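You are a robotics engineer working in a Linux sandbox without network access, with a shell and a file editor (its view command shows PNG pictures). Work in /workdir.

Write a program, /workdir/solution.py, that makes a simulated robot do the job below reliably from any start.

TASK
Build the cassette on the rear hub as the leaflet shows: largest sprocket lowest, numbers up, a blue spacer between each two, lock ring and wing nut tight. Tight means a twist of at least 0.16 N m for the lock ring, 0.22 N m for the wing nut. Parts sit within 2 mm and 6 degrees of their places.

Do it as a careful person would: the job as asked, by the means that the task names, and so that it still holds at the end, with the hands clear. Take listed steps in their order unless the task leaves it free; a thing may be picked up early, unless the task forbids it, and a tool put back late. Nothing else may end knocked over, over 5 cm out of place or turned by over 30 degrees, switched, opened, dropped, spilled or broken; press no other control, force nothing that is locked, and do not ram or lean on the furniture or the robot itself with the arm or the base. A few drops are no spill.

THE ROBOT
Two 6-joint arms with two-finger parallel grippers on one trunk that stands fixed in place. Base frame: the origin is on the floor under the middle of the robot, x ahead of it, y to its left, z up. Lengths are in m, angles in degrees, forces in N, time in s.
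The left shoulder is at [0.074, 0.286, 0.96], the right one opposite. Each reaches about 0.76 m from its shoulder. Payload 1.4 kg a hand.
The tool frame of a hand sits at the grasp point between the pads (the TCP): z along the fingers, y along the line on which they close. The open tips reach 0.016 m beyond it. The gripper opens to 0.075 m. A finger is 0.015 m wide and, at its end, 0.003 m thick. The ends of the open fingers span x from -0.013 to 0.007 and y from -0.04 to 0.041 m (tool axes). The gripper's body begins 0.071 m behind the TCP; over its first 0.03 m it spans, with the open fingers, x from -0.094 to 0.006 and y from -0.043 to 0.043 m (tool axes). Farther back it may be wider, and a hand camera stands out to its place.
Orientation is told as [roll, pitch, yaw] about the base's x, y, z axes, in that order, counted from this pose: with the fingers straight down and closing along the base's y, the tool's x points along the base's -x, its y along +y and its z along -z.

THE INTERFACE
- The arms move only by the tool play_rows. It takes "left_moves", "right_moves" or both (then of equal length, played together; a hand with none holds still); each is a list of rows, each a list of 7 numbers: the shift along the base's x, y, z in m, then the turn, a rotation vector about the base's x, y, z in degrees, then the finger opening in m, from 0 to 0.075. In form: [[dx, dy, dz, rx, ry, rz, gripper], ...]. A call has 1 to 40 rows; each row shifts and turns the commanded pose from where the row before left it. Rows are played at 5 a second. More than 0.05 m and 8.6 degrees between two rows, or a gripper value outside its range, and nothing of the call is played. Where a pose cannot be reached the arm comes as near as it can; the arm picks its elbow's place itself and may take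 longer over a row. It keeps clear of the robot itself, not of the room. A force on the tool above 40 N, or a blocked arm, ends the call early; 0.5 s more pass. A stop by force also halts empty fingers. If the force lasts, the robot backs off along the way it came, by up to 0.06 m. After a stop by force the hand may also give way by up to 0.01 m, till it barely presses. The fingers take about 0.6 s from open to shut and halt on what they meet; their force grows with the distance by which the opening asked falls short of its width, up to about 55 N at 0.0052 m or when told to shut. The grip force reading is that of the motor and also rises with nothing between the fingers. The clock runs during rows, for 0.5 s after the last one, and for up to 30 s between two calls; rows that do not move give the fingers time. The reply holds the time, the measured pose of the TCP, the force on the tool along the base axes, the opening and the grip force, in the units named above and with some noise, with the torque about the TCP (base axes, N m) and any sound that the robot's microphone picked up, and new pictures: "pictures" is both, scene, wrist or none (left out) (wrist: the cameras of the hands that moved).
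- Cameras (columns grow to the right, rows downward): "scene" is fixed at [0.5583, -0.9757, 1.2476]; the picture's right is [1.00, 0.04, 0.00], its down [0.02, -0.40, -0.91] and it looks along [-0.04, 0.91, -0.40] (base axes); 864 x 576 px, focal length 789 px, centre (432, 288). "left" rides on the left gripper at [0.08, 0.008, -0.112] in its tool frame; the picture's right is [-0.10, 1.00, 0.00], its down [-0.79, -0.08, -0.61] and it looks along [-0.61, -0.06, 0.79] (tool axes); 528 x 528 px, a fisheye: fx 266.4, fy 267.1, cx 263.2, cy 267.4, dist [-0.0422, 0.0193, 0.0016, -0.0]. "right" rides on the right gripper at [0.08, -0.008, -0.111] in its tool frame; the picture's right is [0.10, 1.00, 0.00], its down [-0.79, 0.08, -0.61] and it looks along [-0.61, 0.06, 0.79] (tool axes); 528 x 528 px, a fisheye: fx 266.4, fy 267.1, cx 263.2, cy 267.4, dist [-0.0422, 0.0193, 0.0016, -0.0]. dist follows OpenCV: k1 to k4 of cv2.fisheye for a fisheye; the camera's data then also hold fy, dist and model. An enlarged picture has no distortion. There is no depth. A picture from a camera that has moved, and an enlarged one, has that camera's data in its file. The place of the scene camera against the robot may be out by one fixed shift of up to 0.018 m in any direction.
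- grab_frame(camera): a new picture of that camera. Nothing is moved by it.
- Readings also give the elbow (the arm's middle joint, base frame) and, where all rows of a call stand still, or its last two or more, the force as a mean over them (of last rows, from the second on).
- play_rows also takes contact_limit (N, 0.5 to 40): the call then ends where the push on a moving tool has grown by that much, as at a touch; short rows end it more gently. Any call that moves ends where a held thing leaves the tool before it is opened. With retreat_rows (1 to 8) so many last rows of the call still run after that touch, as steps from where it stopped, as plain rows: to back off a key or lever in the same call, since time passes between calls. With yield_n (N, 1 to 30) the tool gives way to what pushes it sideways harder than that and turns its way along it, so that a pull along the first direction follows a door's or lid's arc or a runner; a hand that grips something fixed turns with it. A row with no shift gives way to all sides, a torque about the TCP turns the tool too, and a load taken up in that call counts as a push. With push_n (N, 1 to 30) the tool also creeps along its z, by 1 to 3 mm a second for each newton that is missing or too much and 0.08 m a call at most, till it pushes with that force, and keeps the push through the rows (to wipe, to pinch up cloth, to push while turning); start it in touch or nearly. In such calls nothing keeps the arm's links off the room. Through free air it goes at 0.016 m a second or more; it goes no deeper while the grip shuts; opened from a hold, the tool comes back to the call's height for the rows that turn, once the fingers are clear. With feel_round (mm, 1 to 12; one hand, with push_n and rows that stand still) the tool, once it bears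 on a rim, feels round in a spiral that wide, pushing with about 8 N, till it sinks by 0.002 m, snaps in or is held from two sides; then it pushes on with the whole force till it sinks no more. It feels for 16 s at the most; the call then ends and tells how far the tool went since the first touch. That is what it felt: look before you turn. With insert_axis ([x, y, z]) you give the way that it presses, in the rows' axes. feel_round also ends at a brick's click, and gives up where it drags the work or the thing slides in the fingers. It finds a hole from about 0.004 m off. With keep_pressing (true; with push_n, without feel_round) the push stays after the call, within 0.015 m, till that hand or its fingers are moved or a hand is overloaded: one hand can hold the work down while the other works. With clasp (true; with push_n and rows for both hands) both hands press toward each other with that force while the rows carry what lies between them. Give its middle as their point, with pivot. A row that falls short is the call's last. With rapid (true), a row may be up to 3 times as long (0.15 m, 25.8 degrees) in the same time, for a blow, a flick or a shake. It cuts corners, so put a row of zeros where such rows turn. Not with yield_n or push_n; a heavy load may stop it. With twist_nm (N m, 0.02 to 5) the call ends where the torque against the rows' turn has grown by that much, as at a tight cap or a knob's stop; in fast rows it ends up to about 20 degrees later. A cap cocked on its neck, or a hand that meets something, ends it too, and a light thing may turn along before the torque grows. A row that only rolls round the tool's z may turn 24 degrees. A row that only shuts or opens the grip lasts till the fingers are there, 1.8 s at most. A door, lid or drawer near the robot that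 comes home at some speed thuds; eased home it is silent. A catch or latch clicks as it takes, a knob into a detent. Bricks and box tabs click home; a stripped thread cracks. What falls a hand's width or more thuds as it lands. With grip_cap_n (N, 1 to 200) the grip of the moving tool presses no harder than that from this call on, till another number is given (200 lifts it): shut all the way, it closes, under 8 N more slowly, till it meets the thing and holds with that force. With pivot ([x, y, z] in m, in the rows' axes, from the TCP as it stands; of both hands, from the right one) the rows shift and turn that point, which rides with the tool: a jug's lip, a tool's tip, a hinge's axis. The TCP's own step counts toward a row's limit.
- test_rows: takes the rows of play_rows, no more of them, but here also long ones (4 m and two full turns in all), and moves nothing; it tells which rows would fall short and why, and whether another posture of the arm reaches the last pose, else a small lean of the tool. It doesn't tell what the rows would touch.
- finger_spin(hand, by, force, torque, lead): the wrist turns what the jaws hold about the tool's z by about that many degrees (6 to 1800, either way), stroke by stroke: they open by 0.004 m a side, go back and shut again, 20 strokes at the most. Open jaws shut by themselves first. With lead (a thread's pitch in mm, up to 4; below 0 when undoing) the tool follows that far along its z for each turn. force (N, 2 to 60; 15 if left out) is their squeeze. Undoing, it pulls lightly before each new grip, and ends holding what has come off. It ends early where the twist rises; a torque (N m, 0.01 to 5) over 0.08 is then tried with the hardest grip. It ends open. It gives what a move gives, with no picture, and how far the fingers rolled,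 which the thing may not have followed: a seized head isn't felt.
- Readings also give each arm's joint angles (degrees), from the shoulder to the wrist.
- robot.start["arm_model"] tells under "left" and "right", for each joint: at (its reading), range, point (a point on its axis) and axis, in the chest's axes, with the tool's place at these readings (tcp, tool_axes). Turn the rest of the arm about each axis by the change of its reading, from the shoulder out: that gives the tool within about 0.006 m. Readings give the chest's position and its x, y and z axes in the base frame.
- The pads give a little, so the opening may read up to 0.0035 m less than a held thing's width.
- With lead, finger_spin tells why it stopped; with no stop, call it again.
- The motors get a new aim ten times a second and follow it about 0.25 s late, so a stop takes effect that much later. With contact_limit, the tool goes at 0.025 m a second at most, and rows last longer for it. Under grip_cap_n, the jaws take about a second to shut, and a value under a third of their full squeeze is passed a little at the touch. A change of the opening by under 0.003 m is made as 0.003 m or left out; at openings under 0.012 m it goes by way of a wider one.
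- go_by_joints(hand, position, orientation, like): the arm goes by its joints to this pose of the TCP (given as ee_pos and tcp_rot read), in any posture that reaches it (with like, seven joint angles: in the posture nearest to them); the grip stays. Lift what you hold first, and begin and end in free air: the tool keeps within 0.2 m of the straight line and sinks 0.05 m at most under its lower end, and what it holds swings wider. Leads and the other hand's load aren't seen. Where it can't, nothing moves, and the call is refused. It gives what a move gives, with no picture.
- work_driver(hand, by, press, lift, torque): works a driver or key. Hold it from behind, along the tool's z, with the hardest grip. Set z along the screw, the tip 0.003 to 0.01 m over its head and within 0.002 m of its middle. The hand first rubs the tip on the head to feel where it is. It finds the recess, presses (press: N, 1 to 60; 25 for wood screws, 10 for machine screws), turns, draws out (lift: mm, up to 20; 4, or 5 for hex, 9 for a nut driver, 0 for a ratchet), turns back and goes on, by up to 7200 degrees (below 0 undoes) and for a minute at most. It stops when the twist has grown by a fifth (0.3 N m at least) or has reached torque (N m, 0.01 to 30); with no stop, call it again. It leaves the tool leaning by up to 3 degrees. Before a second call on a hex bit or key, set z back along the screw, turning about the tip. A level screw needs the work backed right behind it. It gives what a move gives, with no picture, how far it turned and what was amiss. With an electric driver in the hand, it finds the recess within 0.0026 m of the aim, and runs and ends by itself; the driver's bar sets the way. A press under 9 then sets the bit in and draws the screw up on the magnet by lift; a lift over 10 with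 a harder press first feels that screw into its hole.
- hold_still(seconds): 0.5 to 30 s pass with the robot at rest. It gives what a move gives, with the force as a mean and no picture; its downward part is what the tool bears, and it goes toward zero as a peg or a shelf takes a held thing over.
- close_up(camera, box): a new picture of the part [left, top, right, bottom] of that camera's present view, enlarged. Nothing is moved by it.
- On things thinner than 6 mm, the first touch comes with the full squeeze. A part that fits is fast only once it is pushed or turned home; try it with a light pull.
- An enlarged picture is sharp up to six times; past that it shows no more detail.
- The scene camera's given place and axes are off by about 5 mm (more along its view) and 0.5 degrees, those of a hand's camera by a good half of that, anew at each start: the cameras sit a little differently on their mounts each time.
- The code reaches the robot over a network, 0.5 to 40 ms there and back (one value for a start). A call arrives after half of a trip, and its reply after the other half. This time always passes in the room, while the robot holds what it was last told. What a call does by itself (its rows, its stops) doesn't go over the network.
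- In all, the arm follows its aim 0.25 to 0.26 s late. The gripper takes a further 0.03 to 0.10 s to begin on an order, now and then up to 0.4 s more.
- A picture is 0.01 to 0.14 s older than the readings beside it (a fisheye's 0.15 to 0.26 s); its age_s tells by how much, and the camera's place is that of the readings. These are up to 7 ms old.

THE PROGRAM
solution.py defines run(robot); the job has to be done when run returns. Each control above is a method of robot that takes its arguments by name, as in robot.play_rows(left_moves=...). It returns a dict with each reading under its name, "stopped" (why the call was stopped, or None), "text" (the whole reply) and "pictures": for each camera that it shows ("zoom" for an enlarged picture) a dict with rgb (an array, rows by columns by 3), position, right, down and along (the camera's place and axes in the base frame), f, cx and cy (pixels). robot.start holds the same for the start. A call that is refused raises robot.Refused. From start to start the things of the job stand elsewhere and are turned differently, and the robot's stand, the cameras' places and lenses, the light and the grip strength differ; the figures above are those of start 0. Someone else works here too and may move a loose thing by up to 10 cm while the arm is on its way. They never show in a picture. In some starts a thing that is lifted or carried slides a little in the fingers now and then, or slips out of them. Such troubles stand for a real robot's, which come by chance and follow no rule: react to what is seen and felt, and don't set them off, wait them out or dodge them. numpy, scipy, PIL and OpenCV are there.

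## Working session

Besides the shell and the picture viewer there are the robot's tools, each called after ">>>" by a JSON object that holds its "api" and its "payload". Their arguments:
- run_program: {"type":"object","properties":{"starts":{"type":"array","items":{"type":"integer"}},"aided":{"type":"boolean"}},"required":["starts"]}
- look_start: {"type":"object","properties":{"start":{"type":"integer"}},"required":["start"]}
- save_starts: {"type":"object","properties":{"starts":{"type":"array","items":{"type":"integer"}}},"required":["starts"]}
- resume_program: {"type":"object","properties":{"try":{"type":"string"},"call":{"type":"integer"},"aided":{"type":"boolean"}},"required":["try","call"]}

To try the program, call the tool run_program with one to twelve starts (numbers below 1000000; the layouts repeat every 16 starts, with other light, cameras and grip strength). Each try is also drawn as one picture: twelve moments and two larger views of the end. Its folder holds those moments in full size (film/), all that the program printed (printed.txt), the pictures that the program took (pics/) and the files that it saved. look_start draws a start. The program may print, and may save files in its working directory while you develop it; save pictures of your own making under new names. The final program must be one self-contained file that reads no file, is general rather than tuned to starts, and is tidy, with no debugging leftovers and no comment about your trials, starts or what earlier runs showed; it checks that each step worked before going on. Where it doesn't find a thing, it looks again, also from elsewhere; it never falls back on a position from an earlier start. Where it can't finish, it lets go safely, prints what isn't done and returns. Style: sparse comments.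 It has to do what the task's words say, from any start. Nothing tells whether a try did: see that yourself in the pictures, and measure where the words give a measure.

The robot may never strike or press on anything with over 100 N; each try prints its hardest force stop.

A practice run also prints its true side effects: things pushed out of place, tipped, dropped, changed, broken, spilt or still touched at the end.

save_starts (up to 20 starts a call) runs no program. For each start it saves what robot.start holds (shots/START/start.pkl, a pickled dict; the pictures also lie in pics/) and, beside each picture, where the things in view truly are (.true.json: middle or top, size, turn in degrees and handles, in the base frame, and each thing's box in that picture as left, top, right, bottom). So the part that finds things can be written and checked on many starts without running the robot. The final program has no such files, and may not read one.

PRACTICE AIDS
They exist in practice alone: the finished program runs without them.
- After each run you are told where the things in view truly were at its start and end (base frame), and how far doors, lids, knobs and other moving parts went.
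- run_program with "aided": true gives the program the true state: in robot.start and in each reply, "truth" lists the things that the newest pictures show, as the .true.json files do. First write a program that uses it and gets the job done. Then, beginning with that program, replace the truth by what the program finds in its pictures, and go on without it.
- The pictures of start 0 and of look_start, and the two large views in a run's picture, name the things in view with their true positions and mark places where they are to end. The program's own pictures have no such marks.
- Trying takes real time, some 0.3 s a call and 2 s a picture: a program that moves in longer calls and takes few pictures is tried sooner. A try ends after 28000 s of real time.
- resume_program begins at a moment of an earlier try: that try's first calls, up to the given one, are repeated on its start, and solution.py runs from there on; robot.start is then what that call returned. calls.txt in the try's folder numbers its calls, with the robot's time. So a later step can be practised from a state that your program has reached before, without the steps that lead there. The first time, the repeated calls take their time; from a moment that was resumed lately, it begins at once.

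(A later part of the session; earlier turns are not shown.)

View /tmp/m.png

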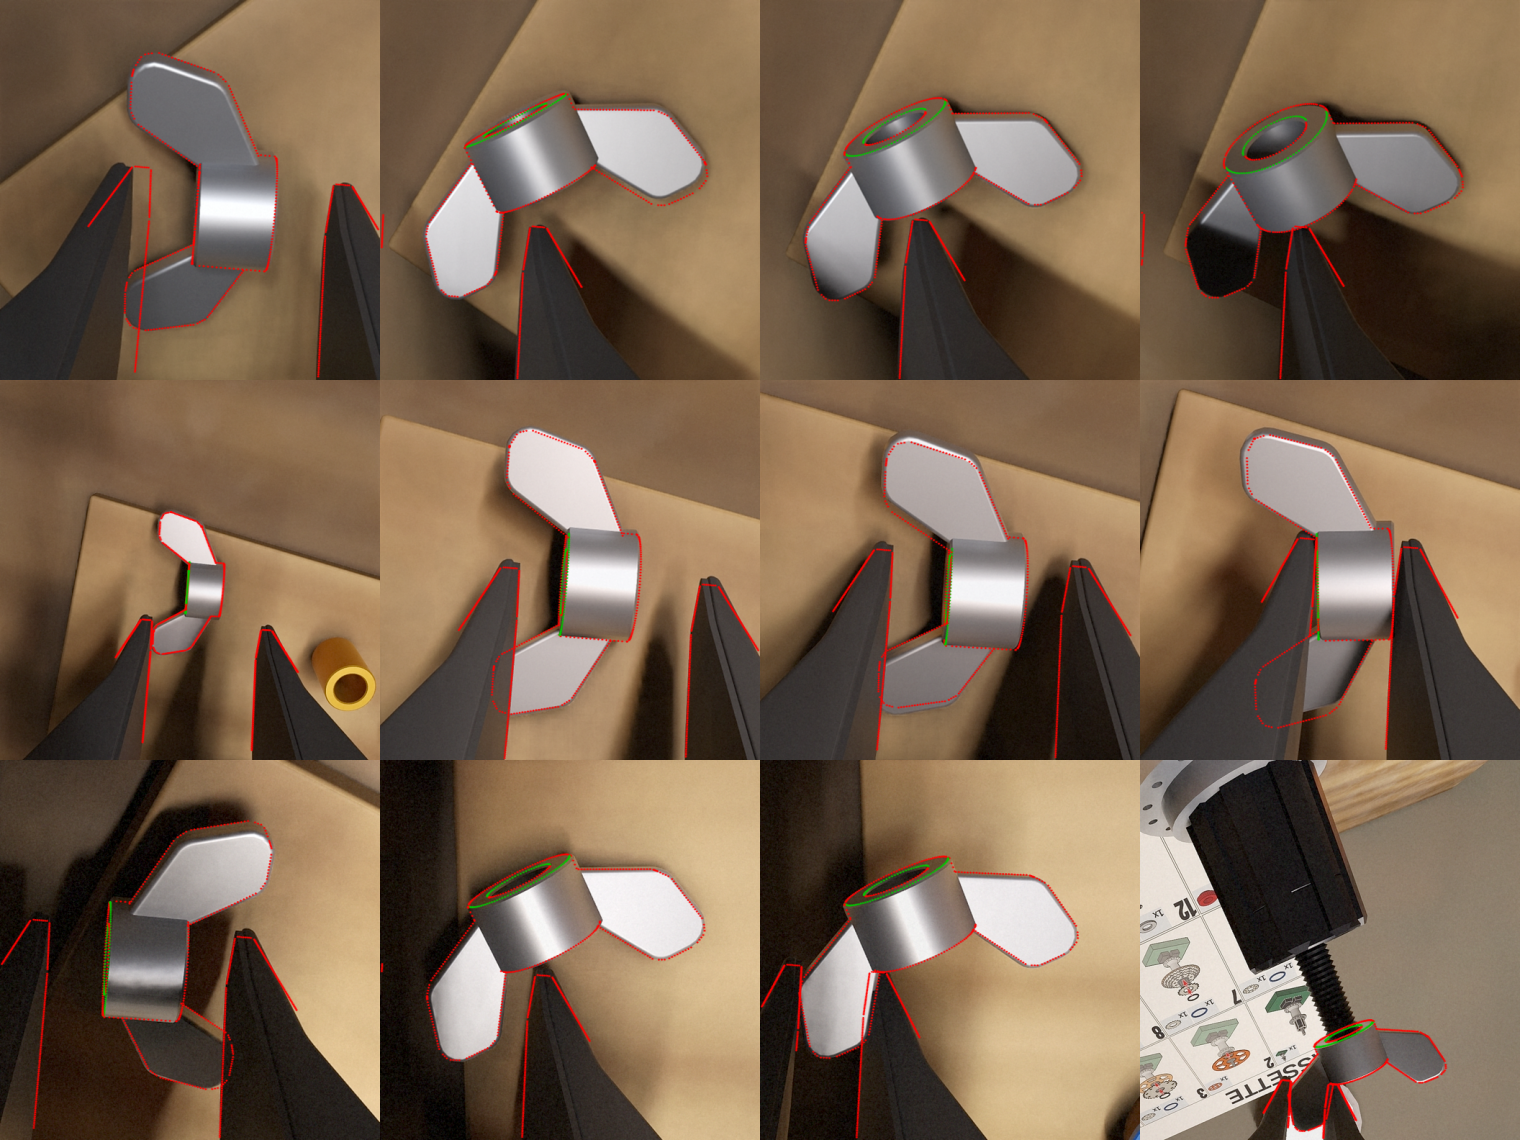

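```bash
cd /workdir && ls && wc -l src/*.py
```

```text
c.sh
cal0.py
cal1.py
dev.py
devhead.py
dry.py
ed.py
exp
geo0.py
kin.py
lg.sh
lib0.py
mk.sh
mont.py
old
picks.py
pics
runs
s2.py
shots
show.py
sm.py
solution.py
src
start0
t1.py
t10.py
t2.py
t3.py
t4.py
t5.py
t6.py
t7.py
t8.py
t9.py
vis0.py
   165 src/a_kin.py
   335 src/b_vision.py
   233 src/c_parts.py
   215 src/d_arm.py
    79 src/e_room.py
   223 src/f_bench.py
   120 src/g_hold.py
   264 src/h_job.py
   114 src/i_fit.py
   119 src/j_wide.py
    95 src/k_screw.py
   134 src/m_build.py
  2096 total
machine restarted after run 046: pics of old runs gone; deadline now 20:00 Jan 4
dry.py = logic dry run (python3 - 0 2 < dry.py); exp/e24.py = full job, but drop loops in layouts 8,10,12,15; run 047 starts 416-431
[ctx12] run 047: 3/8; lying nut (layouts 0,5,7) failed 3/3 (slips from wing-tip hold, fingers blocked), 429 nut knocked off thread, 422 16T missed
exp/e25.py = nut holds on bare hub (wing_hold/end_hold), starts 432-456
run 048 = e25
```

```bash
cd /workdir && cat src/d_arm.py
```

```text
# ---------------------------------------------------------------- an arm and its camera

OPEN = 0.075
ZEROED = inverse(0 * Z, Pose([0.35, 0, -0.2], DOWN))[0]


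def between(a, b, t):
    return Pose(a.p + t * (b.p - a.p), rot(t * rotvec(b.R @ a.R.T)) @ a.R)


def step(a, b):
    return np.r_[b.p - a.p, rotvec(b.R @ a.R.T)]


class Arm:
    """Poses are those of the TCP, corrected by how far the wrist's joints stand from their readings."""

    def __init__(self, robot, name):
        start = robot.start
        self.robot, self.name, self.lens = robot, name, start["pictures"][name]
        self.base = start["chest position"] + np.array([0.06, 0.3 * SIDE[name], 0]) @ start["chest axes"]
        self.offset, self.zero, self.tilt_info, self.tilt_sum = np.zeros(6), np.zeros(3), np.zeros((3, 3)), np.zeros(3)
        self.note(start)
        self.opening, self.still, self.aim, self.load = min(self.width, OPEN), True, self.read, np.zeros((0, 3))
        self.mount = self.given_mount = self.read.inv @ camera_pose(self.lens)
        self.mount_score = 0.3

    def note(self, reply):
        roll, pitch, yaw = reply[self.name + "_tcp_rot"]
        self.read = Pose(reply[self.name + "_ee_pos"], rot(Z * yaw) @ rot(Y * pitch) @ rot(X * roll) @ DOWN)
        self.width, self.stopped, self.text = reply[self.name + "_width"], reply["stopped"], reply["text"]
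        self.force, self.torque = (np.array(reply[f"{self.name}_wrist_{k}"]) for k in ("force", "torque"))

    def joints(self, pose):
        return inverse(self.base, pose)[0]

    def reach(self, pose):
        return inverse(self.base, pose, self.offset)

    def reachable(self, pose):
        """The pose, leant as little as it takes for the arm to get there."""
        axis = heading(azimuth(pose.p - self.base) - 90)
        leant = (pose.turned(sense * angle * axis) for angle in np.arange(0, 45, 0.5) for sense in (1, -1))
        return next((other for other in leant if self.reach(other)[1] > 1.5), pose)

    def corrected(self, pose, sign=1):
        """The true pose for a reading, or with sign -1 the reading for a true pose."""
        pose = pose.shifted(self.zero * (sign < 0))
        q = self.joints(pose)
        pose = forward(self.base, q + sign * self.offset)[0] @ forward(self.base, q)[0].inv @ pose
        return pose.shifted(-self.zero * (sign > 0))

    @property
    def pose(self):
        return self.corrected(self.read)

    @property
    def target(self):
        """Where it was last sent: where it would be if nothing held it back."""
        return self.corrected(self.aim)

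    def play(self, rows, **options):
        rows, self.still = [[*map(float, row), float(self.opening)] for row in rows], False
        for k in range(0, len(rows), 40):
            try:
                self.note(self.robot.play_rows(**{self.name + "_moves": rows[k:k + 40]}, **options))
            except self.robot.Refused as refusal:
                self.stopped = str(refusal)
            if self.stopped:
                self.aim = self.read
                if "twist_nm" not in options and "grip_cap_n" not in options:
                    raise Failed(self.stopped)
                return False
        return True

    def follow(self, path, pace=1.0, **options):
        """Goes along close-lying poses, gently at both ends."""
        path = [self.aim] + [self.corrected(self.reachable(pose), -1) for pose in path]
        self.aim = path[-1]
        steps = np.array([step(a, b) for a, b in zip(path, path[1:])])
        cost = np.maximum(np.linalg.norm(steps[:, :3], axis=1) / 0.032, np.linalg.norm(steps[:, 3:], axis=1) / 5.5)
        run = np.r_[0, np.cumsum(cost / pace + 1e-9)]
        t = np.linspace(0, 1, int(np.ceil(run[-1])) + 1)
        at = np.interp(run[-1] * (t - 0.4 * sin(360 * t) / (2 * np.pi)), run, np.arange(len(path)))
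        poses = [between(path[int(k)], path[min(int(k) + 1, len(path) - 1)], k % 1) for k in at]
        return self.play([step(a, b) for a, b in zip(poses, poses[1:])], **options)

    def glide(self, goal, pace=0.5, **options):
        return self.follow([goal], pace, **options)

    def trace(self, path, **options):
        """Takes one row for each pose."""
        path = [self.aim] + [self.corrected(self.reachable(pose), -1) for pose in path]
        self.aim = path[-1]
        return self.play([step(a, b) for a, b in zip(path, path[1:])], **options)

    def strayed(self, distance, angle):
        miss = step(self.read, self.aim)
        return norm(miss[:3]) > distance or norm(miss[3:]) > angle

    def rest_aim(self):
        """Rows that fall short, or a push, leave the arm elsewhere than it was sent."""
        if self.strayed(8 * MM, 4):
            self.rest()
            self.aim = self.read

    def rest(self):
        for _ in range(4):
            if self.still:
                return
            before = self.read
            self.play(np.zeros((1, 6)))
            self.still = norm(self.read.p - before.p) < 0.25 * MM

    def settle(self, goal, across=1.5 * MM, along=2.0 * MM, tries=5, patience=2):
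        """Makes up for sag; each try begins with a small hop, which frees the joints."""
        goal = self.reachable(goal)
        if norm(goal.p - self.target.p) > 5 * MM or norm(step(self.target, goal)[3:]) > 3:
            self.glide(goal)
        if self.strayed(0.03, 8):
            log('STRAYED', step(self.read, self.aim) * [1000, 1000, 1000, 1, 1, 1], self.text[:300])
            self.rest_aim()
            self.glide(goal)
        self.aim = self.corrected(goal, -1)
        q = self.joints(self.aim)
        hop = self.joints(self.aim.shifted(5 * MM * Z)) - q
        hop = np.where(abs(hop) < 0.6, np.copysign([0.3, 0.3, 0.6, 0.6, 0.6, 0.6], hop), hop)
        path = [forward(self.base, q + share * hop)[0] for share in (0, 1, 1, 0.6, 0.3, 0.1, 0, 0)]
        rows = np.array([step(a, b) for a, b in zip(path, path[1:])])
        added, far = np.zeros(6), np.inf
        for k in range(tries + 1):
            miss = step(self.read, self.aim)
            if norm(miss[:2]) < across and abs(miss[2]) < along and norm(miss[3:]) < 0.8:
                return True
            if self.strayed(0.03, 8):
                raise Failed(f"the {self.name} arm is held up")
            if k >= patience and norm(miss[:3]) > max(3.5 * MM, 0.75 * far):  # something holds it back
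                self.play([-added / 2] * 2)
                break
            if k < tries:
                far, miss = norm(miss[:3]), miss * (0.6 if k else 0.9)
                added += miss
                self.play(rows + np.eye(len(rows))[:, :1] * miss)
                log('      settle', k, step(self.read, self.aim) * [1000, 1000, 1000, 1, 1, 1])
        return False

    def sink(self, depth):
        """Goes down in small steps; tells whether it got that deep without coming to stand on something."""
        goal, lag = self.read.p[2] - depth, self.read.p[2] - self.aim.p[2]
        while self.read.p[2] > goal + 0.5 * MM:
            if self.read.p[2] - self.aim.p[2] > lag + 10 * MM:
                self.trace([self.target.shifted(5 * MM * Z)])
                return False
            self.trace([self.target.shifted(-Z * np.clip(self.read.p[2] - goal, 1.2 * MM, 2.5 * MM))])
        self.trace([self.target.shifted(1.5 * MM * Z)])  # or it creeps on
        return True

    def grip(self, opening, force=200):
        self.opening = float(np.clip(opening, 0, OPEN))
        for _ in range(2):
            if self.play(np.zeros((2, 6)), grip_cap_n=force):
                return

    def release(self, opening):
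        self.grip(opening)
        self.load = np.zeros((0, 3))

    def withdraw(self, height, pace):
        """Goes up by a height, square to the line on which the fingers close."""
        across = self.target.R[:, 1]
        way = Z - across * across[2]
        self.glide(self.target.shifted(way * height / max(way[2], 0.5)), pace)

    def view(self, picture):
        self.read = camera_pose(picture) @ self.given_mount.inv
        return View(picture, self.pose @ self.mount)

    def close_up(self, points, margin):
        """An enlarged picture of these points with a margin round them."""
        self.rest()
        wide, points = View(self.lens, self.pose @ self.mount), np.atleast_2d(points)
        px, middle = wide.project(points), (points.min(0) + points.max(0)) / 2
        half = max(44, np.ptp(px, axis=0).max() / 2 + margin / wide.pixel_size(middle))
        half = int(np.clip(half * (unit(middle - wide.pose.p) @ wide.pose.R[:, 2]), 25, 130))
        middle = np.clip(np.rint((px.min(0) + px.max(0)) / 2), half, np.array(wide.rgb.shape[1::-1]) - half)
        box = [int(v) for v in (*(middle - half), *(middle + half))]
        return self.view(self.robot.close_up(camera=self.name, box=box)["pictures"]["zoom"])

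    def blind(self):
        """What its hand hides."""
        return hand_shape(self.width), self.pose

    def calibrate(self):
        """Finds out from the fingertips how the camera sits on the hand."""
        self.grip(0.04)
        view = self.close_up(self.pose @ np.array([[0.005, 0.024, 0.008], [0.005, -0.024, 0.008]]), 0.01)
        shape, pose = self.blind()
        start = search(view, shape, [pose], 0.009)[0][1]
        fit = Fit([view], shape, pose, [0.005] * 3 + [0.02] * 3, spans=(5, 3, 2, 2), start=start)
        if fit.score > self.mount_score:
            self.mount, self.mount_score = fit.pose.inv @ view.pose, fit.score
        self.grip(OPEN)

    def learn_tilt(self, thing, doubt):
        """Takes a thing seen from the present pose as level, to within so many degrees."""
        q, pose = self.joints(self.pose), self.pose
        axes = np.array([rotvec(forward(self.base, q + d)[0].R @ pose.R.T) for d in np.eye(6)[3:]]).T[:2]
        turn = rotvec(swing(thing.R[:, 2], Z))[:2] + axes @ self.offset[3:]
        self.tilt_info = 0.85 * self.tilt_info + axes.T @ axes / doubt ** 2
        self.tilt_sum = 0.85 * self.tilt_sum + axes.T @ turn / doubt ** 2
        self.offset[3:] = np.linalg.solve(self.tilt_info + np.eye(3) / 2.0 ** 2, self.tilt_sum)
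        self.zero = forward(self.base, ZEROED + self.offset)[0].p - forward(self.base, ZEROED)[0].p
        return self.pose @ pose.inv @ thing
```

```bash
cd /workdir && cat src/b_vision.py src/e_room.py
```

```text
# ---------------------------------------------------------------- pictures

class View:
    """A picture and the pose of its camera."""

    def __init__(self, picture, pose):
        self.rgb, self.pose = picture["rgb"], pose
        self.smooth = cv2.GaussianBlur(self.rgb.astype(np.float32), (0, 0), 0.8)
        self.focal = np.array([picture["f"], picture.get("fy", picture["f"])])
        self.centre = np.array([picture["cx"], picture["cy"]])
        self.dist = picture["dist"] if picture.get("model") == "fisheye" else None

    def project(self, points):
        d = self.pose.inv @ points
        if self.dist is None:
            scale = 1 / np.maximum(d[..., 2], MM)
        else:
            r = np.hypot(d[..., 0], d[..., 1]) + 1e-12
            t = np.arctan2(r, d[..., 2])
            scale = t * np.polyval([*self.dist[::-1], 1], t * t) / r
        return d[..., :2] * scale[..., None] * self.focal + self.centre

    def shows(self, px, margin=2):
        size = np.array(self.rgb.shape[1::-1])
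        return ((px > margin) & (px < size - 1 - margin)).all(-1)

    def pixel_size(self, point):
        across = self.pose.R[:, 0] if self.dist is None else unit(np.cross(point - self.pose.p, self.pose.R[:, 1]))
        return MM / norm(self.project(point + MM * across) - self.project(point))

    def grain(self, shrink):
        """Edge direction as a doubled angle, of length near 1 where there is a clear edge."""
        image = cv2.resize(np.sqrt(self.rgb.astype(np.float32)) * 16, None, fx=shrink, fy=shrink,
                           interpolation=cv2.INTER_AREA)
        gx, gy = (cv2.Sobel(image, -1, k, 1 - k) / 8 for k in (1, 0))
        field = np.dstack([(gx * gx - gy * gy).sum(2), (2 * gx * gy).sum(2)])
        return cv2.GaussianBlur(field / ((gx * gx + gy * gy).sum(2, keepdims=True) + 60), (0, 0), 0.8)


def overhead(view, centre, half, pixel=0.7 * MM):
    """The view as a camera in the same place would give it, looking straight down."""
    offsets = np.arange(-half, half, pixel)
    px = view.project(centre + offsets[None, :, None] * X - offsets[:, None, None] * Y)
    foot = (view.pose.p - centre) / pixel
    return View({"rgb": sample(view.rgb, px), "f": foot[2], "cx": half / pixel + foot[0], "cy": half / pixel - foot[1]},
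                Pose(view.pose.p, np.diag([1.0, -1.0, -1.0])))


def camera_pose(picture):
    axes = np.array([picture["right"], picture["down"], picture["along"]], float).T
    u, _, vt = np.linalg.svd(axes)
    return Pose(picture["position"], u @ vt)


def sample(image, px):
    px = px.astype(np.float32)
    return cv2.remap(image, px[..., 0], px[..., 1], cv2.INTER_LINEAR, borderMode=cv2.BORDER_REPLICATE)


# ---------------------------------------------------------------- shapes

ANGLES = np.arange(0, 360, 0.25)


class Outline:
    """A closed curve, given by its radius (mm) at each of ANGLES."""

    def __init__(self, radius, step=1.0):
        self.radius = (radius + 0 * ANGLES) * MM
        curve = heading(ANGLES) * self.radius[:, None]
        curve = np.vstack([curve, curve[:1]])
        run = np.r_[0, np.linalg.norm(np.diff(curve, axis=0), axis=1).cumsum()]
        at = np.linspace(0, run[-1], int(run[-1] / (step * MM)), endpoint=False)
        before, self.points, after = (
            np.stack([np.interp(at + d, run, c, period=run[-1]) for c in curve.T], -1)
            for d in (-0.4 * MM, 0, 0.4 * MM))
        self.out = unit(np.cross(after - before, Z))
        smooth = np.linalg.norm(after - before, axis=1) > 0.75 * MM
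        self.points, self.out = self.points[smooth], self.out[smooth]

    def beyond(self, points):
        """How far the points lie outside, radially."""
        k = np.rint(atan(points[..., 1], points[..., 0]) * 4).astype(int) % len(ANGLES)
        return np.hypot(points[..., 0], points[..., 1]) - self.radius[k]


class Prism:
    """A body round the z axis between two heights (mm), perhaps with a bore, holes and bevelled edges."""

    def __init__(self, low, high, rim, bore=None, holes=(), step=1.0, levels=(0, 1), bevel=0.0):
        self.low, self.high, self.levels, self.bevel = low * MM, high * MM, levels, bevel * MM
        self.rim = Outline(rim, step)
        self.bore = None if bore is None else Outline(bore, min(step, 0.7))
        self.radius = self.rim.radius.max()
        self.holes = [(np.array(at) * MM, Outline(r, step)) for at, r in holes]

    def hides(self, points, eye):
        ray = eye - points
        rise = np.where(abs(ray[:, 2]) < 1e-9, 1e-9, ray[:, 2])
        skin = 0.1 * MM + self.bevel
        t = np.sort([(self.low + skin - points[:, 2]) / rise, (self.high - skin - points[:, 2]) / rise], 0)
        run = (ray[:, :2] ** 2).sum(1) + 1e-12
        middle, half = -(points[:, :2] * ray[:, :2]).sum(1) / run, self.radius / np.sqrt(run)
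        first = np.maximum.reduce([t[0], middle - half, 0 * run])
        last = np.minimum.reduce([t[1], middle + half, 1 + 0 * run])
        way = points + np.linspace(first, last, 13)[..., None] * ray
        solid = self.rim.beyond(way) < -0.1 * MM
        if self.bore is not None:
            solid &= self.bore.beyond(way) > 0.1 * MM
        return solid.any(0) & (first < last)

    def edges(self, eye):
        """Edge points, their directions, and the way out of the body where it ends there."""
        curves = [(self.rim.points, self.rim.out)] + [(at + h.points, -h.out) for at, h in self.holes]
        if self.bore is not None:
            curves.append((self.bore.points, -self.bore.out))
        points, out = (np.vstack(c) for c in zip(*curves))
        along, facing = np.cross(Z, out), ((eye - points) * out).sum(1) > 0
        found = [np.zeros((0, 9))]
        for level in self.levels:
            z, up = (self.low, self.high)[level], 2 * level - 1
            face = (eye[2] - z) * up > 0
            keep = facing | face
            way = np.where((facing != face)[:, None], unit(out + up * Z), 0)
            on_wall = (facing != face) & ((((eye - points - z * Z) * way).sum(1) > 0) == face)
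            inset = np.where(on_wall[:, None], up * Z, out) * self.bevel
            found.append(np.hstack([points + z * Z - inset, along, way])[keep])
        if self.high - self.low > 4 * MM:
            rim = heading(ANGLES) * self.rim.radius[:, None]
            side = wrap(atan(eye[1] - rim[:, 1], eye[0] - rim[:, 0]) - azimuth(eye))
            heights = np.arange(self.low + MM, self.high - 0.9 * MM, 0.7 * MM)[:, None]
            for k in (side.argmin(), side.argmax()):
                found.append(np.r_[rim[k], Z, unit(rim[k])] + heights * np.r_[Z, np.zeros(6)])
        return np.vstack(found)


class Block:
    """A convex body with these corners (mm); only its outline is looked for."""

    def __init__(self, corners, step=0.5):
        hull = ConvexHull(np.array(list(corners)) * MM)
        self.planes, rows, faces = hull.equations, [], []
        for face, neighbours in enumerate(hull.neighbors):
            for k, other in enumerate(neighbours):
                a, b = hull.points[np.delete(hull.simplices[face], k)]
                pair = self.planes[[face, other], :3]
                if other > face and pair[0] @ pair[1] < 0.9999:
                    for t in np.arange(0.4 * MM, norm(b - a) - 0.3 * MM, step * MM):
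                        rows.append(np.r_[a + t * unit(b - a), unit(b - a), unit(pair.sum(0))])
                        faces.append((face, other))
        self.rows, self.faces = np.array(rows), np.array(faces)
        self.radius = np.hypot(*hull.points[:, :2].T).max()
        self.points = np.vstack([hull.points, self.rows[::round(12 / step), :3]])

    def hides(self, points, eye):
        here = points @ self.planes[:, :3].T + self.planes[:, 3] + 0.1 * MM
        rate = (eye - points) @ self.planes[:, :3].T + 1e-12
        t = -here / rate
        return np.where(rate < 0, t, 0).max(1).clip(0) < np.where(rate > 0, t, 1).min(1).clip(None, 1)

    def edges(self, eye):
        front = (self.planes @ np.r_[eye, 1] > 0)[self.faces]
        return self.rows[front[:, 0] != front[:, 1]]


class Placed:
    """A body at a pose within a shape."""

    def __init__(self, body, pose):
        self.body, self.pose, self.back, self.radius = body, pose, pose.inv, body.radius

    def hides(self, points, eye):
        return self.body.hides(self.back @ points, self.back @ eye)

    def edges(self, eye):
        e = self.body.edges(self.back @ eye)
        return np.hstack([self.pose @ e[:, :3], e[:, 3:6] @ self.pose.R.T, e[:, 6:] @ self.pose.R.T])


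class Shape:
    """Bodies that belong together; the hidden ones only block the view."""

    def __init__(self, bodies, hidden=()):
        self.bodies, self.solids = bodies, [*bodies, *hidden]
        self.radius = max(body.radius for body in bodies)

    def hides(self, points, eye):
        hidden = np.zeros(len(points), bool)
        for body in self.solids:
            hidden[~hidden] = body.hides(points[~hidden], eye)
        return hidden

    def edges(self, view, pose, others=()):
        """What the view should show: points in the shape's frame, pixels, normals, which are outline."""
        eye = pose.inv @ view.pose.p
        e = np.vstack([body.edges(eye) for body in self.bodies])
        e = e[view.shows(view.project(pose @ e[:, :3]))]
        e = e[~self.hides(e[:, :3], eye)]
        for shape, at in others:
            e = e[~shape.hides(at.inv @ pose @ e[:, :3], at.inv @ view.pose.p)]
        px = view.project(pose @ e[:, :3])
        along, out = (view.project(pose @ (e[:, :3] + 0.1 * MM * e[:, k:k + 3])) - px for k in (3, 6))
        normal = unit(along[:, ::-1] * [1, -1])
        side = (normal * out).sum(1)
        return e[:, :3], px, normal * np.where(side < 0, -1, 1)[:, None], abs(side) > 1e-9


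# ---------------------------------------------------------------- fitting shapes to pictures

def correlate(field, px, normal):
    """How well the edges match the field, for each shift."""
    low = np.floor(px.min(0)).astype(int)
    at = np.rint(px - low).astype(int)
    template = np.zeros((*(at.max(0) + 1)[::-1], 2), np.float32)
    doubled = np.stack([normal[:, 0] ** 2 - normal[:, 1] ** 2, 2 * normal[:, 0] * normal[:, 1]], -1)
    np.add.at(template, (at[:, 1], at[:, 0]), doubled / len(px))
    return cv2.matchTemplate(field, template, cv2.TM_CCORR)


def summits(score, count, apart):
    """The highest points of a map, as (value, pixel)."""
    score = score.copy()
    for _ in range(count):
        _, best, _, at = cv2.minMaxLoc(score)
        cv2.circle(score, at, int(apart), -1, -1)
        yield best, np.array(at)


def search(view, shape, guesses, radius, others=(), count=1):
    """Slides each guess across the view; gives (match, pose) where they match best, the best first."""
    size = view.pixel_size(guesses[0].p)
    shrink = min(1.0, size / (0.45 * MM))
    reach, field = int(radius / size * shrink) + 2, view.grain(shrink)
    field = np.pad(field, ((reach + 2, reach + 2),) * 2 + ((0, 0),))
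    found = []
    for guess in guesses:
        _, px, normal, _ = shape.edges(view, guess, others)
        if len(px) < 20:
            continue
        px = (px + 0.5) * shrink - 0.5
        low, high = np.floor(px.min(0)).astype(int) + 2, np.rint(px.max(0)).astype(int) + 2 * reach + 3
        score = correlate(field[low[1]:high[1], low[0]:high[0]], px, normal)
        across = view.pose.R.T[:2] * MM
        gain = view.project(guess.p + across) - view.project(guess.p)
        for best, at in summits(score, count, shape.radius / size * shrink):
            found.append((best, guess.shifted(np.linalg.solve(gain.T, (at - reach) / shrink) @ across)))
    return sorted(found, key=lambda f: -f[0])


def edge_peaks(image, px, normal, span):
    """Along each normal: the offsets of the edges met, and their strength."""
    steps = np.arange(-span - 1, span + 1.1, 0.5)
    line = px[:, None] + steps[:, None] * normal[:, None]
    along = normal[:, None, ::-1] * [1, -1]
    across = sample(image, line + 0.5 * normal[:, None]) - sample(image, line - 0.5 * normal[:, None])
    slant = sample(image, line + 0.5 * along) - sample(image, line - 0.5 * along)
    s = np.linalg.norm(across, axis=2)
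    before, here, after = s[:, :-2], s[:, 1:-1], s[:, 2:]
    peak = (here > before) & (here >= after) & (np.linalg.norm(slant, axis=2)[:, 1:-1] < 0.5 * here)
    offset = steps[1:-1] + 0.25 * (before - after) / np.minimum(before + after - 2 * here, -1e-6)
    return np.where(peak, offset, 0), np.where(peak, here ** 2 / (here ** 2 + 40), 0)


def agreement(view, shape, pose, others=()):
    """How well the shape's edges meet those in the view, as it stands."""
    _, px, normal, _ = shape.edges(view, pose, others)
    if not len(px):
        return 0.0
    offset, strength = edge_peaks(view.smooth, px, normal, 3)
    return (strength / (1 + (offset / 1.2) ** 2)).max(1).mean()


class Fit:
    """The pose at which a shape's edges meet those in the views.

    loose: how far the guess may be out, in m along and in degrees about its own axes.
    score: the share of the edges that were found. doubt: the covariance of the position.
    """

    def __init__(self, views, shape, guess, loose, others=(), spans=(8, 5, 3, 2, 2), start=None):
        self.pose, self.score, self.doubt = start or guess, 0.0, np.eye(3)
        self.guess, self.prior, self.swell = guess, np.diag(1 / np.r_[loose, 0.5] ** 2), 0.0
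        for span in spans:
            edges = [shape.edges(view, self.pose, others) for view in views]
            if min(len(e[0]) for e in edges) < 12:
                self.score = 0.0
                return
            peaks = [edge_peaks(view.smooth, e[1], e[2], span) for view, e in zip(views, edges)]
            offset, strength = (np.vstack(p) for p in zip(*peaks))
            outline = np.hstack([e[3] for e in edges])
            for width in (0.6 * span, 0.45 * span, 0.35 * span):
                self.step(views, edges, offset, strength, outline, width)

    def step(self, views, edges, offset, strength, outline, width):
        def shown(pose):
            return np.hstack([((v.project(pose @ p) - px) * n).sum(1) for v, (p, px, n, _) in zip(views, edges)])

        def moved(x):
            return self.pose @ Pose(x[:3], rot(x[3:6]))

        now, nudge = shown(self.pose), np.r_[[0.01 * MM] * 3, [0.02] * 3]
        slope = np.stack([(shown(moved(d)) - now) / d.sum() for d in np.diag(nudge)] + [outline], -1)
        miss = offset - (now + self.swell * outline)[:, None]
        weight = strength / (1 + (miss / width) ** 2) ** 2
        rows, best = np.arange(len(now)), weight.argmax(1)
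        miss, weight = miss[rows, best], weight[rows, best] * np.where(outline, 1.0, 0.4)
        close = (abs(miss) < 1.0) * np.minimum(1, 3 * strength[rows, best])
        self.score = float(np.average(close, weights=np.where(outline, 1.0, 0.4))) * min(1.0, len(now) / 80)
        off = self.guess.inv @ self.pose
        weighted = slope.T * weight / (2 * width ** 2)
        info = weighted @ slope + self.prior
        x = np.linalg.solve(info, weighted @ miss - self.prior @ np.r_[off.p, rotvec(off.R), self.swell])
        self.doubt = self.pose.R @ np.linalg.inv(info)[:3, :3] @ self.pose.R.T
        self.pose, self.swell = moved(x), self.swell + x[6]


def locate(views, shape, guesses, radius, slack=(1, 1, 1), others=(), tries=3, rise=None):
    """The best fit within a radius of any of the guesses, turned from it by about the slack, raised by about the rise."""
    ray = guesses[0].p - views[0].pose.p
    pace = max(np.clip(1.2 * MM * norm(ray) / shape.radius, 3 * MM, 10 * MM), len(guesses) * radius / 60)
    depths = np.arange(-int(radius / pace), int(radius / pace) + 1) * pace
    starts = search(views[0], shape, [g.shifted(unit(ray) * d) for d in depths for g in guesses], radius, others)
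    starts = [start for _, start in starts]

    def fit_from(start, **options):
        guess = min(guesses, key=lambda g: norm(g.R - start.R))
        return Fit(views, shape, guess, [radius, radius, rise or radius, *slack], others, start=start, **options)

    fits = [fit_from(start) for start in starts[:tries]]
    for start in guesses[:1] + starts[:2 + len(guesses) // 20]:
        if not any(fit.score > 0.7 for fit in fits):
            fits.append(fit_from(start, spans=(20, 14, 10, 7, 5, 3, 2, 2)))
    return max(fits, key=lambda fit: fit.score)


# ---------------------------------------------------------------- keeping clear

PLATFORM_FRONT, PLATFORM_TOP = 0.165, 0.89
BOWS = (0, 0), (8, 0), (8, 8), (16, 0), (16, 16), (28, 10), (28, 28), (45, 20), (45, 45)


def arm_balls(base, q, opening, load=np.zeros((0, 3))):
    """Rows of x, y, z and radius that stand for the hand, its load and the arm's links."""
    pose, (_, elbow, bend, wrist) = forward(base, q)
    points = pose @ np.vstack([hand_points(opening), load])
    drum = wrist + 0.06 * np.cross(unit(wrist - bend), heading(q[0] + 90))
    links = np.vstack([np.linspace(elbow, bend, 7), wrist, drum])
    return np.vstack([np.c_[points, np.zeros(len(points))], np.c_[links, np.full(len(links), 0.042)]])


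def balls_of(arm):
    return arm_balls(arm.base, arm.joints(arm.pose), arm.width, arm.load)


def gap_between(balls, others):
    return (cdist(balls[:, :3], others[:, :3]) - balls[:, 3:] - others[:, 3]).min(initial=np.inf)


class Room:
    """What an arm must not meet: the table, the robot's platform, upright posts and balls."""

    def __init__(self, table, posts, balls):
        self.table, self.posts, self.balls = table, np.reshape(posts, (-1, 5)), np.reshape(balls, (-1, 4))

    def gap(self, balls):
        p, r = balls[:, :3], balls[:, 3]
        gap = np.minimum(p[:, 2] - self.table, np.maximum(p[:, 0] - PLATFORM_FRONT, p[:, 2] - PLATFORM_TOP))
        if len(self.posts):
            radius, low, high = self.posts[:, 2:].T
            out = cdist(p[:, :2], self.posts[:, :2]) - radius
            gap = np.minimum(gap, np.maximum(out, np.maximum(low - p[:, 2:], p[:, 2:] - high)).min(1))
        return min((gap - r).min(), gap_between(balls, self.balls) - 0.015)

    def fits(self, arm, pose, opening):
        """Degrees that the joints have to spare at a pose, and the gap left there."""
        q, spare = arm.reach(pose)
        return spare, self.gap(arm_balls(arm.base, q, opening, arm.load)) if spare > 0 else -1.0

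    def route(self, arm, goal, margin=0.025):
        """A clear way to the goal, or None."""
        start, goal = arm.target, arm.reachable(goal)
        gaps = [self.gap(arm_balls(arm.base, arm.joints(end), arm.width, arm.load)) for end in (start, goal)]
        for way in ways(arm, start, goal) if gaps[1] >= 0 else ():
            poses = [forward(arm.base, q)[0] for q in way]
            needs = (min(margin, gaps[0] + 0.15 * norm(pose.p - start.p) - 0.003,
                         gaps[1] + 0.15 * norm(pose.p - goal.p) - 0.003) for pose in poses)
            if all(self.gap(arm_balls(arm.base, q, arm.width, arm.load)) > need for q, need in zip(way, needs)):
                return poses
        return None


def ways(arm, start, goal):
    """Ways by the joints, ever more bowed up and back, and upright at the lower end."""
    for (lift, fold), rise in itertools.product(BOWS, (0, 0.06, 0.12)):
        top = min(start.p[2], goal.p[2]) + rise
        up, down = ([arm.reach(end.shifted(Z * h)) for h in np.arange(0, max(top - end.p[2], 0) + MM, 0.015)]
                    for end in (start, goal))
        if all(spare > 2 for _, spare in up[1:] + down[1:]):
            a, b = up[-1][0], down[-1][0]
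            t = np.linspace(0, 1, 3 + int(abs(b - a).max() + 2 * lift) // 4)[1:-1, None]
            bow = (1 - abs(2 * t - 1) ** 3) * [0, -lift - fold / 2, fold, lift - fold / 2, 0, 0]
            across = np.clip(a + t * (b - a) + bow, np.minimum(LOW + arm.offset + 3, b), np.maximum(HIGH + arm.offset - 3, b))
            yield [q for q, _ in up[1:]] + list(across) + [q for q, _ in down[::-1]]


def lookouts(arm, point, distances, elevations, turns, dips, rolls=(0,)):
    """Poses from which the camera sees a point; dip is how far off the fingers' direction."""
    bearing = azimuth(point - arm.base)
    for distance, elevation, turn, dip, roll in itertools.product(distances, elevations, turns, dips, rolls):
        ray = heading(bearing + turn) * cos(elevation) - Z * sin(elevation)
        R = rot(ray * roll) @ attitude(bearing + turn, 90 - elevation - dip)
        yield Pose(point - distance * ray - R @ arm.mount.p, R)
```

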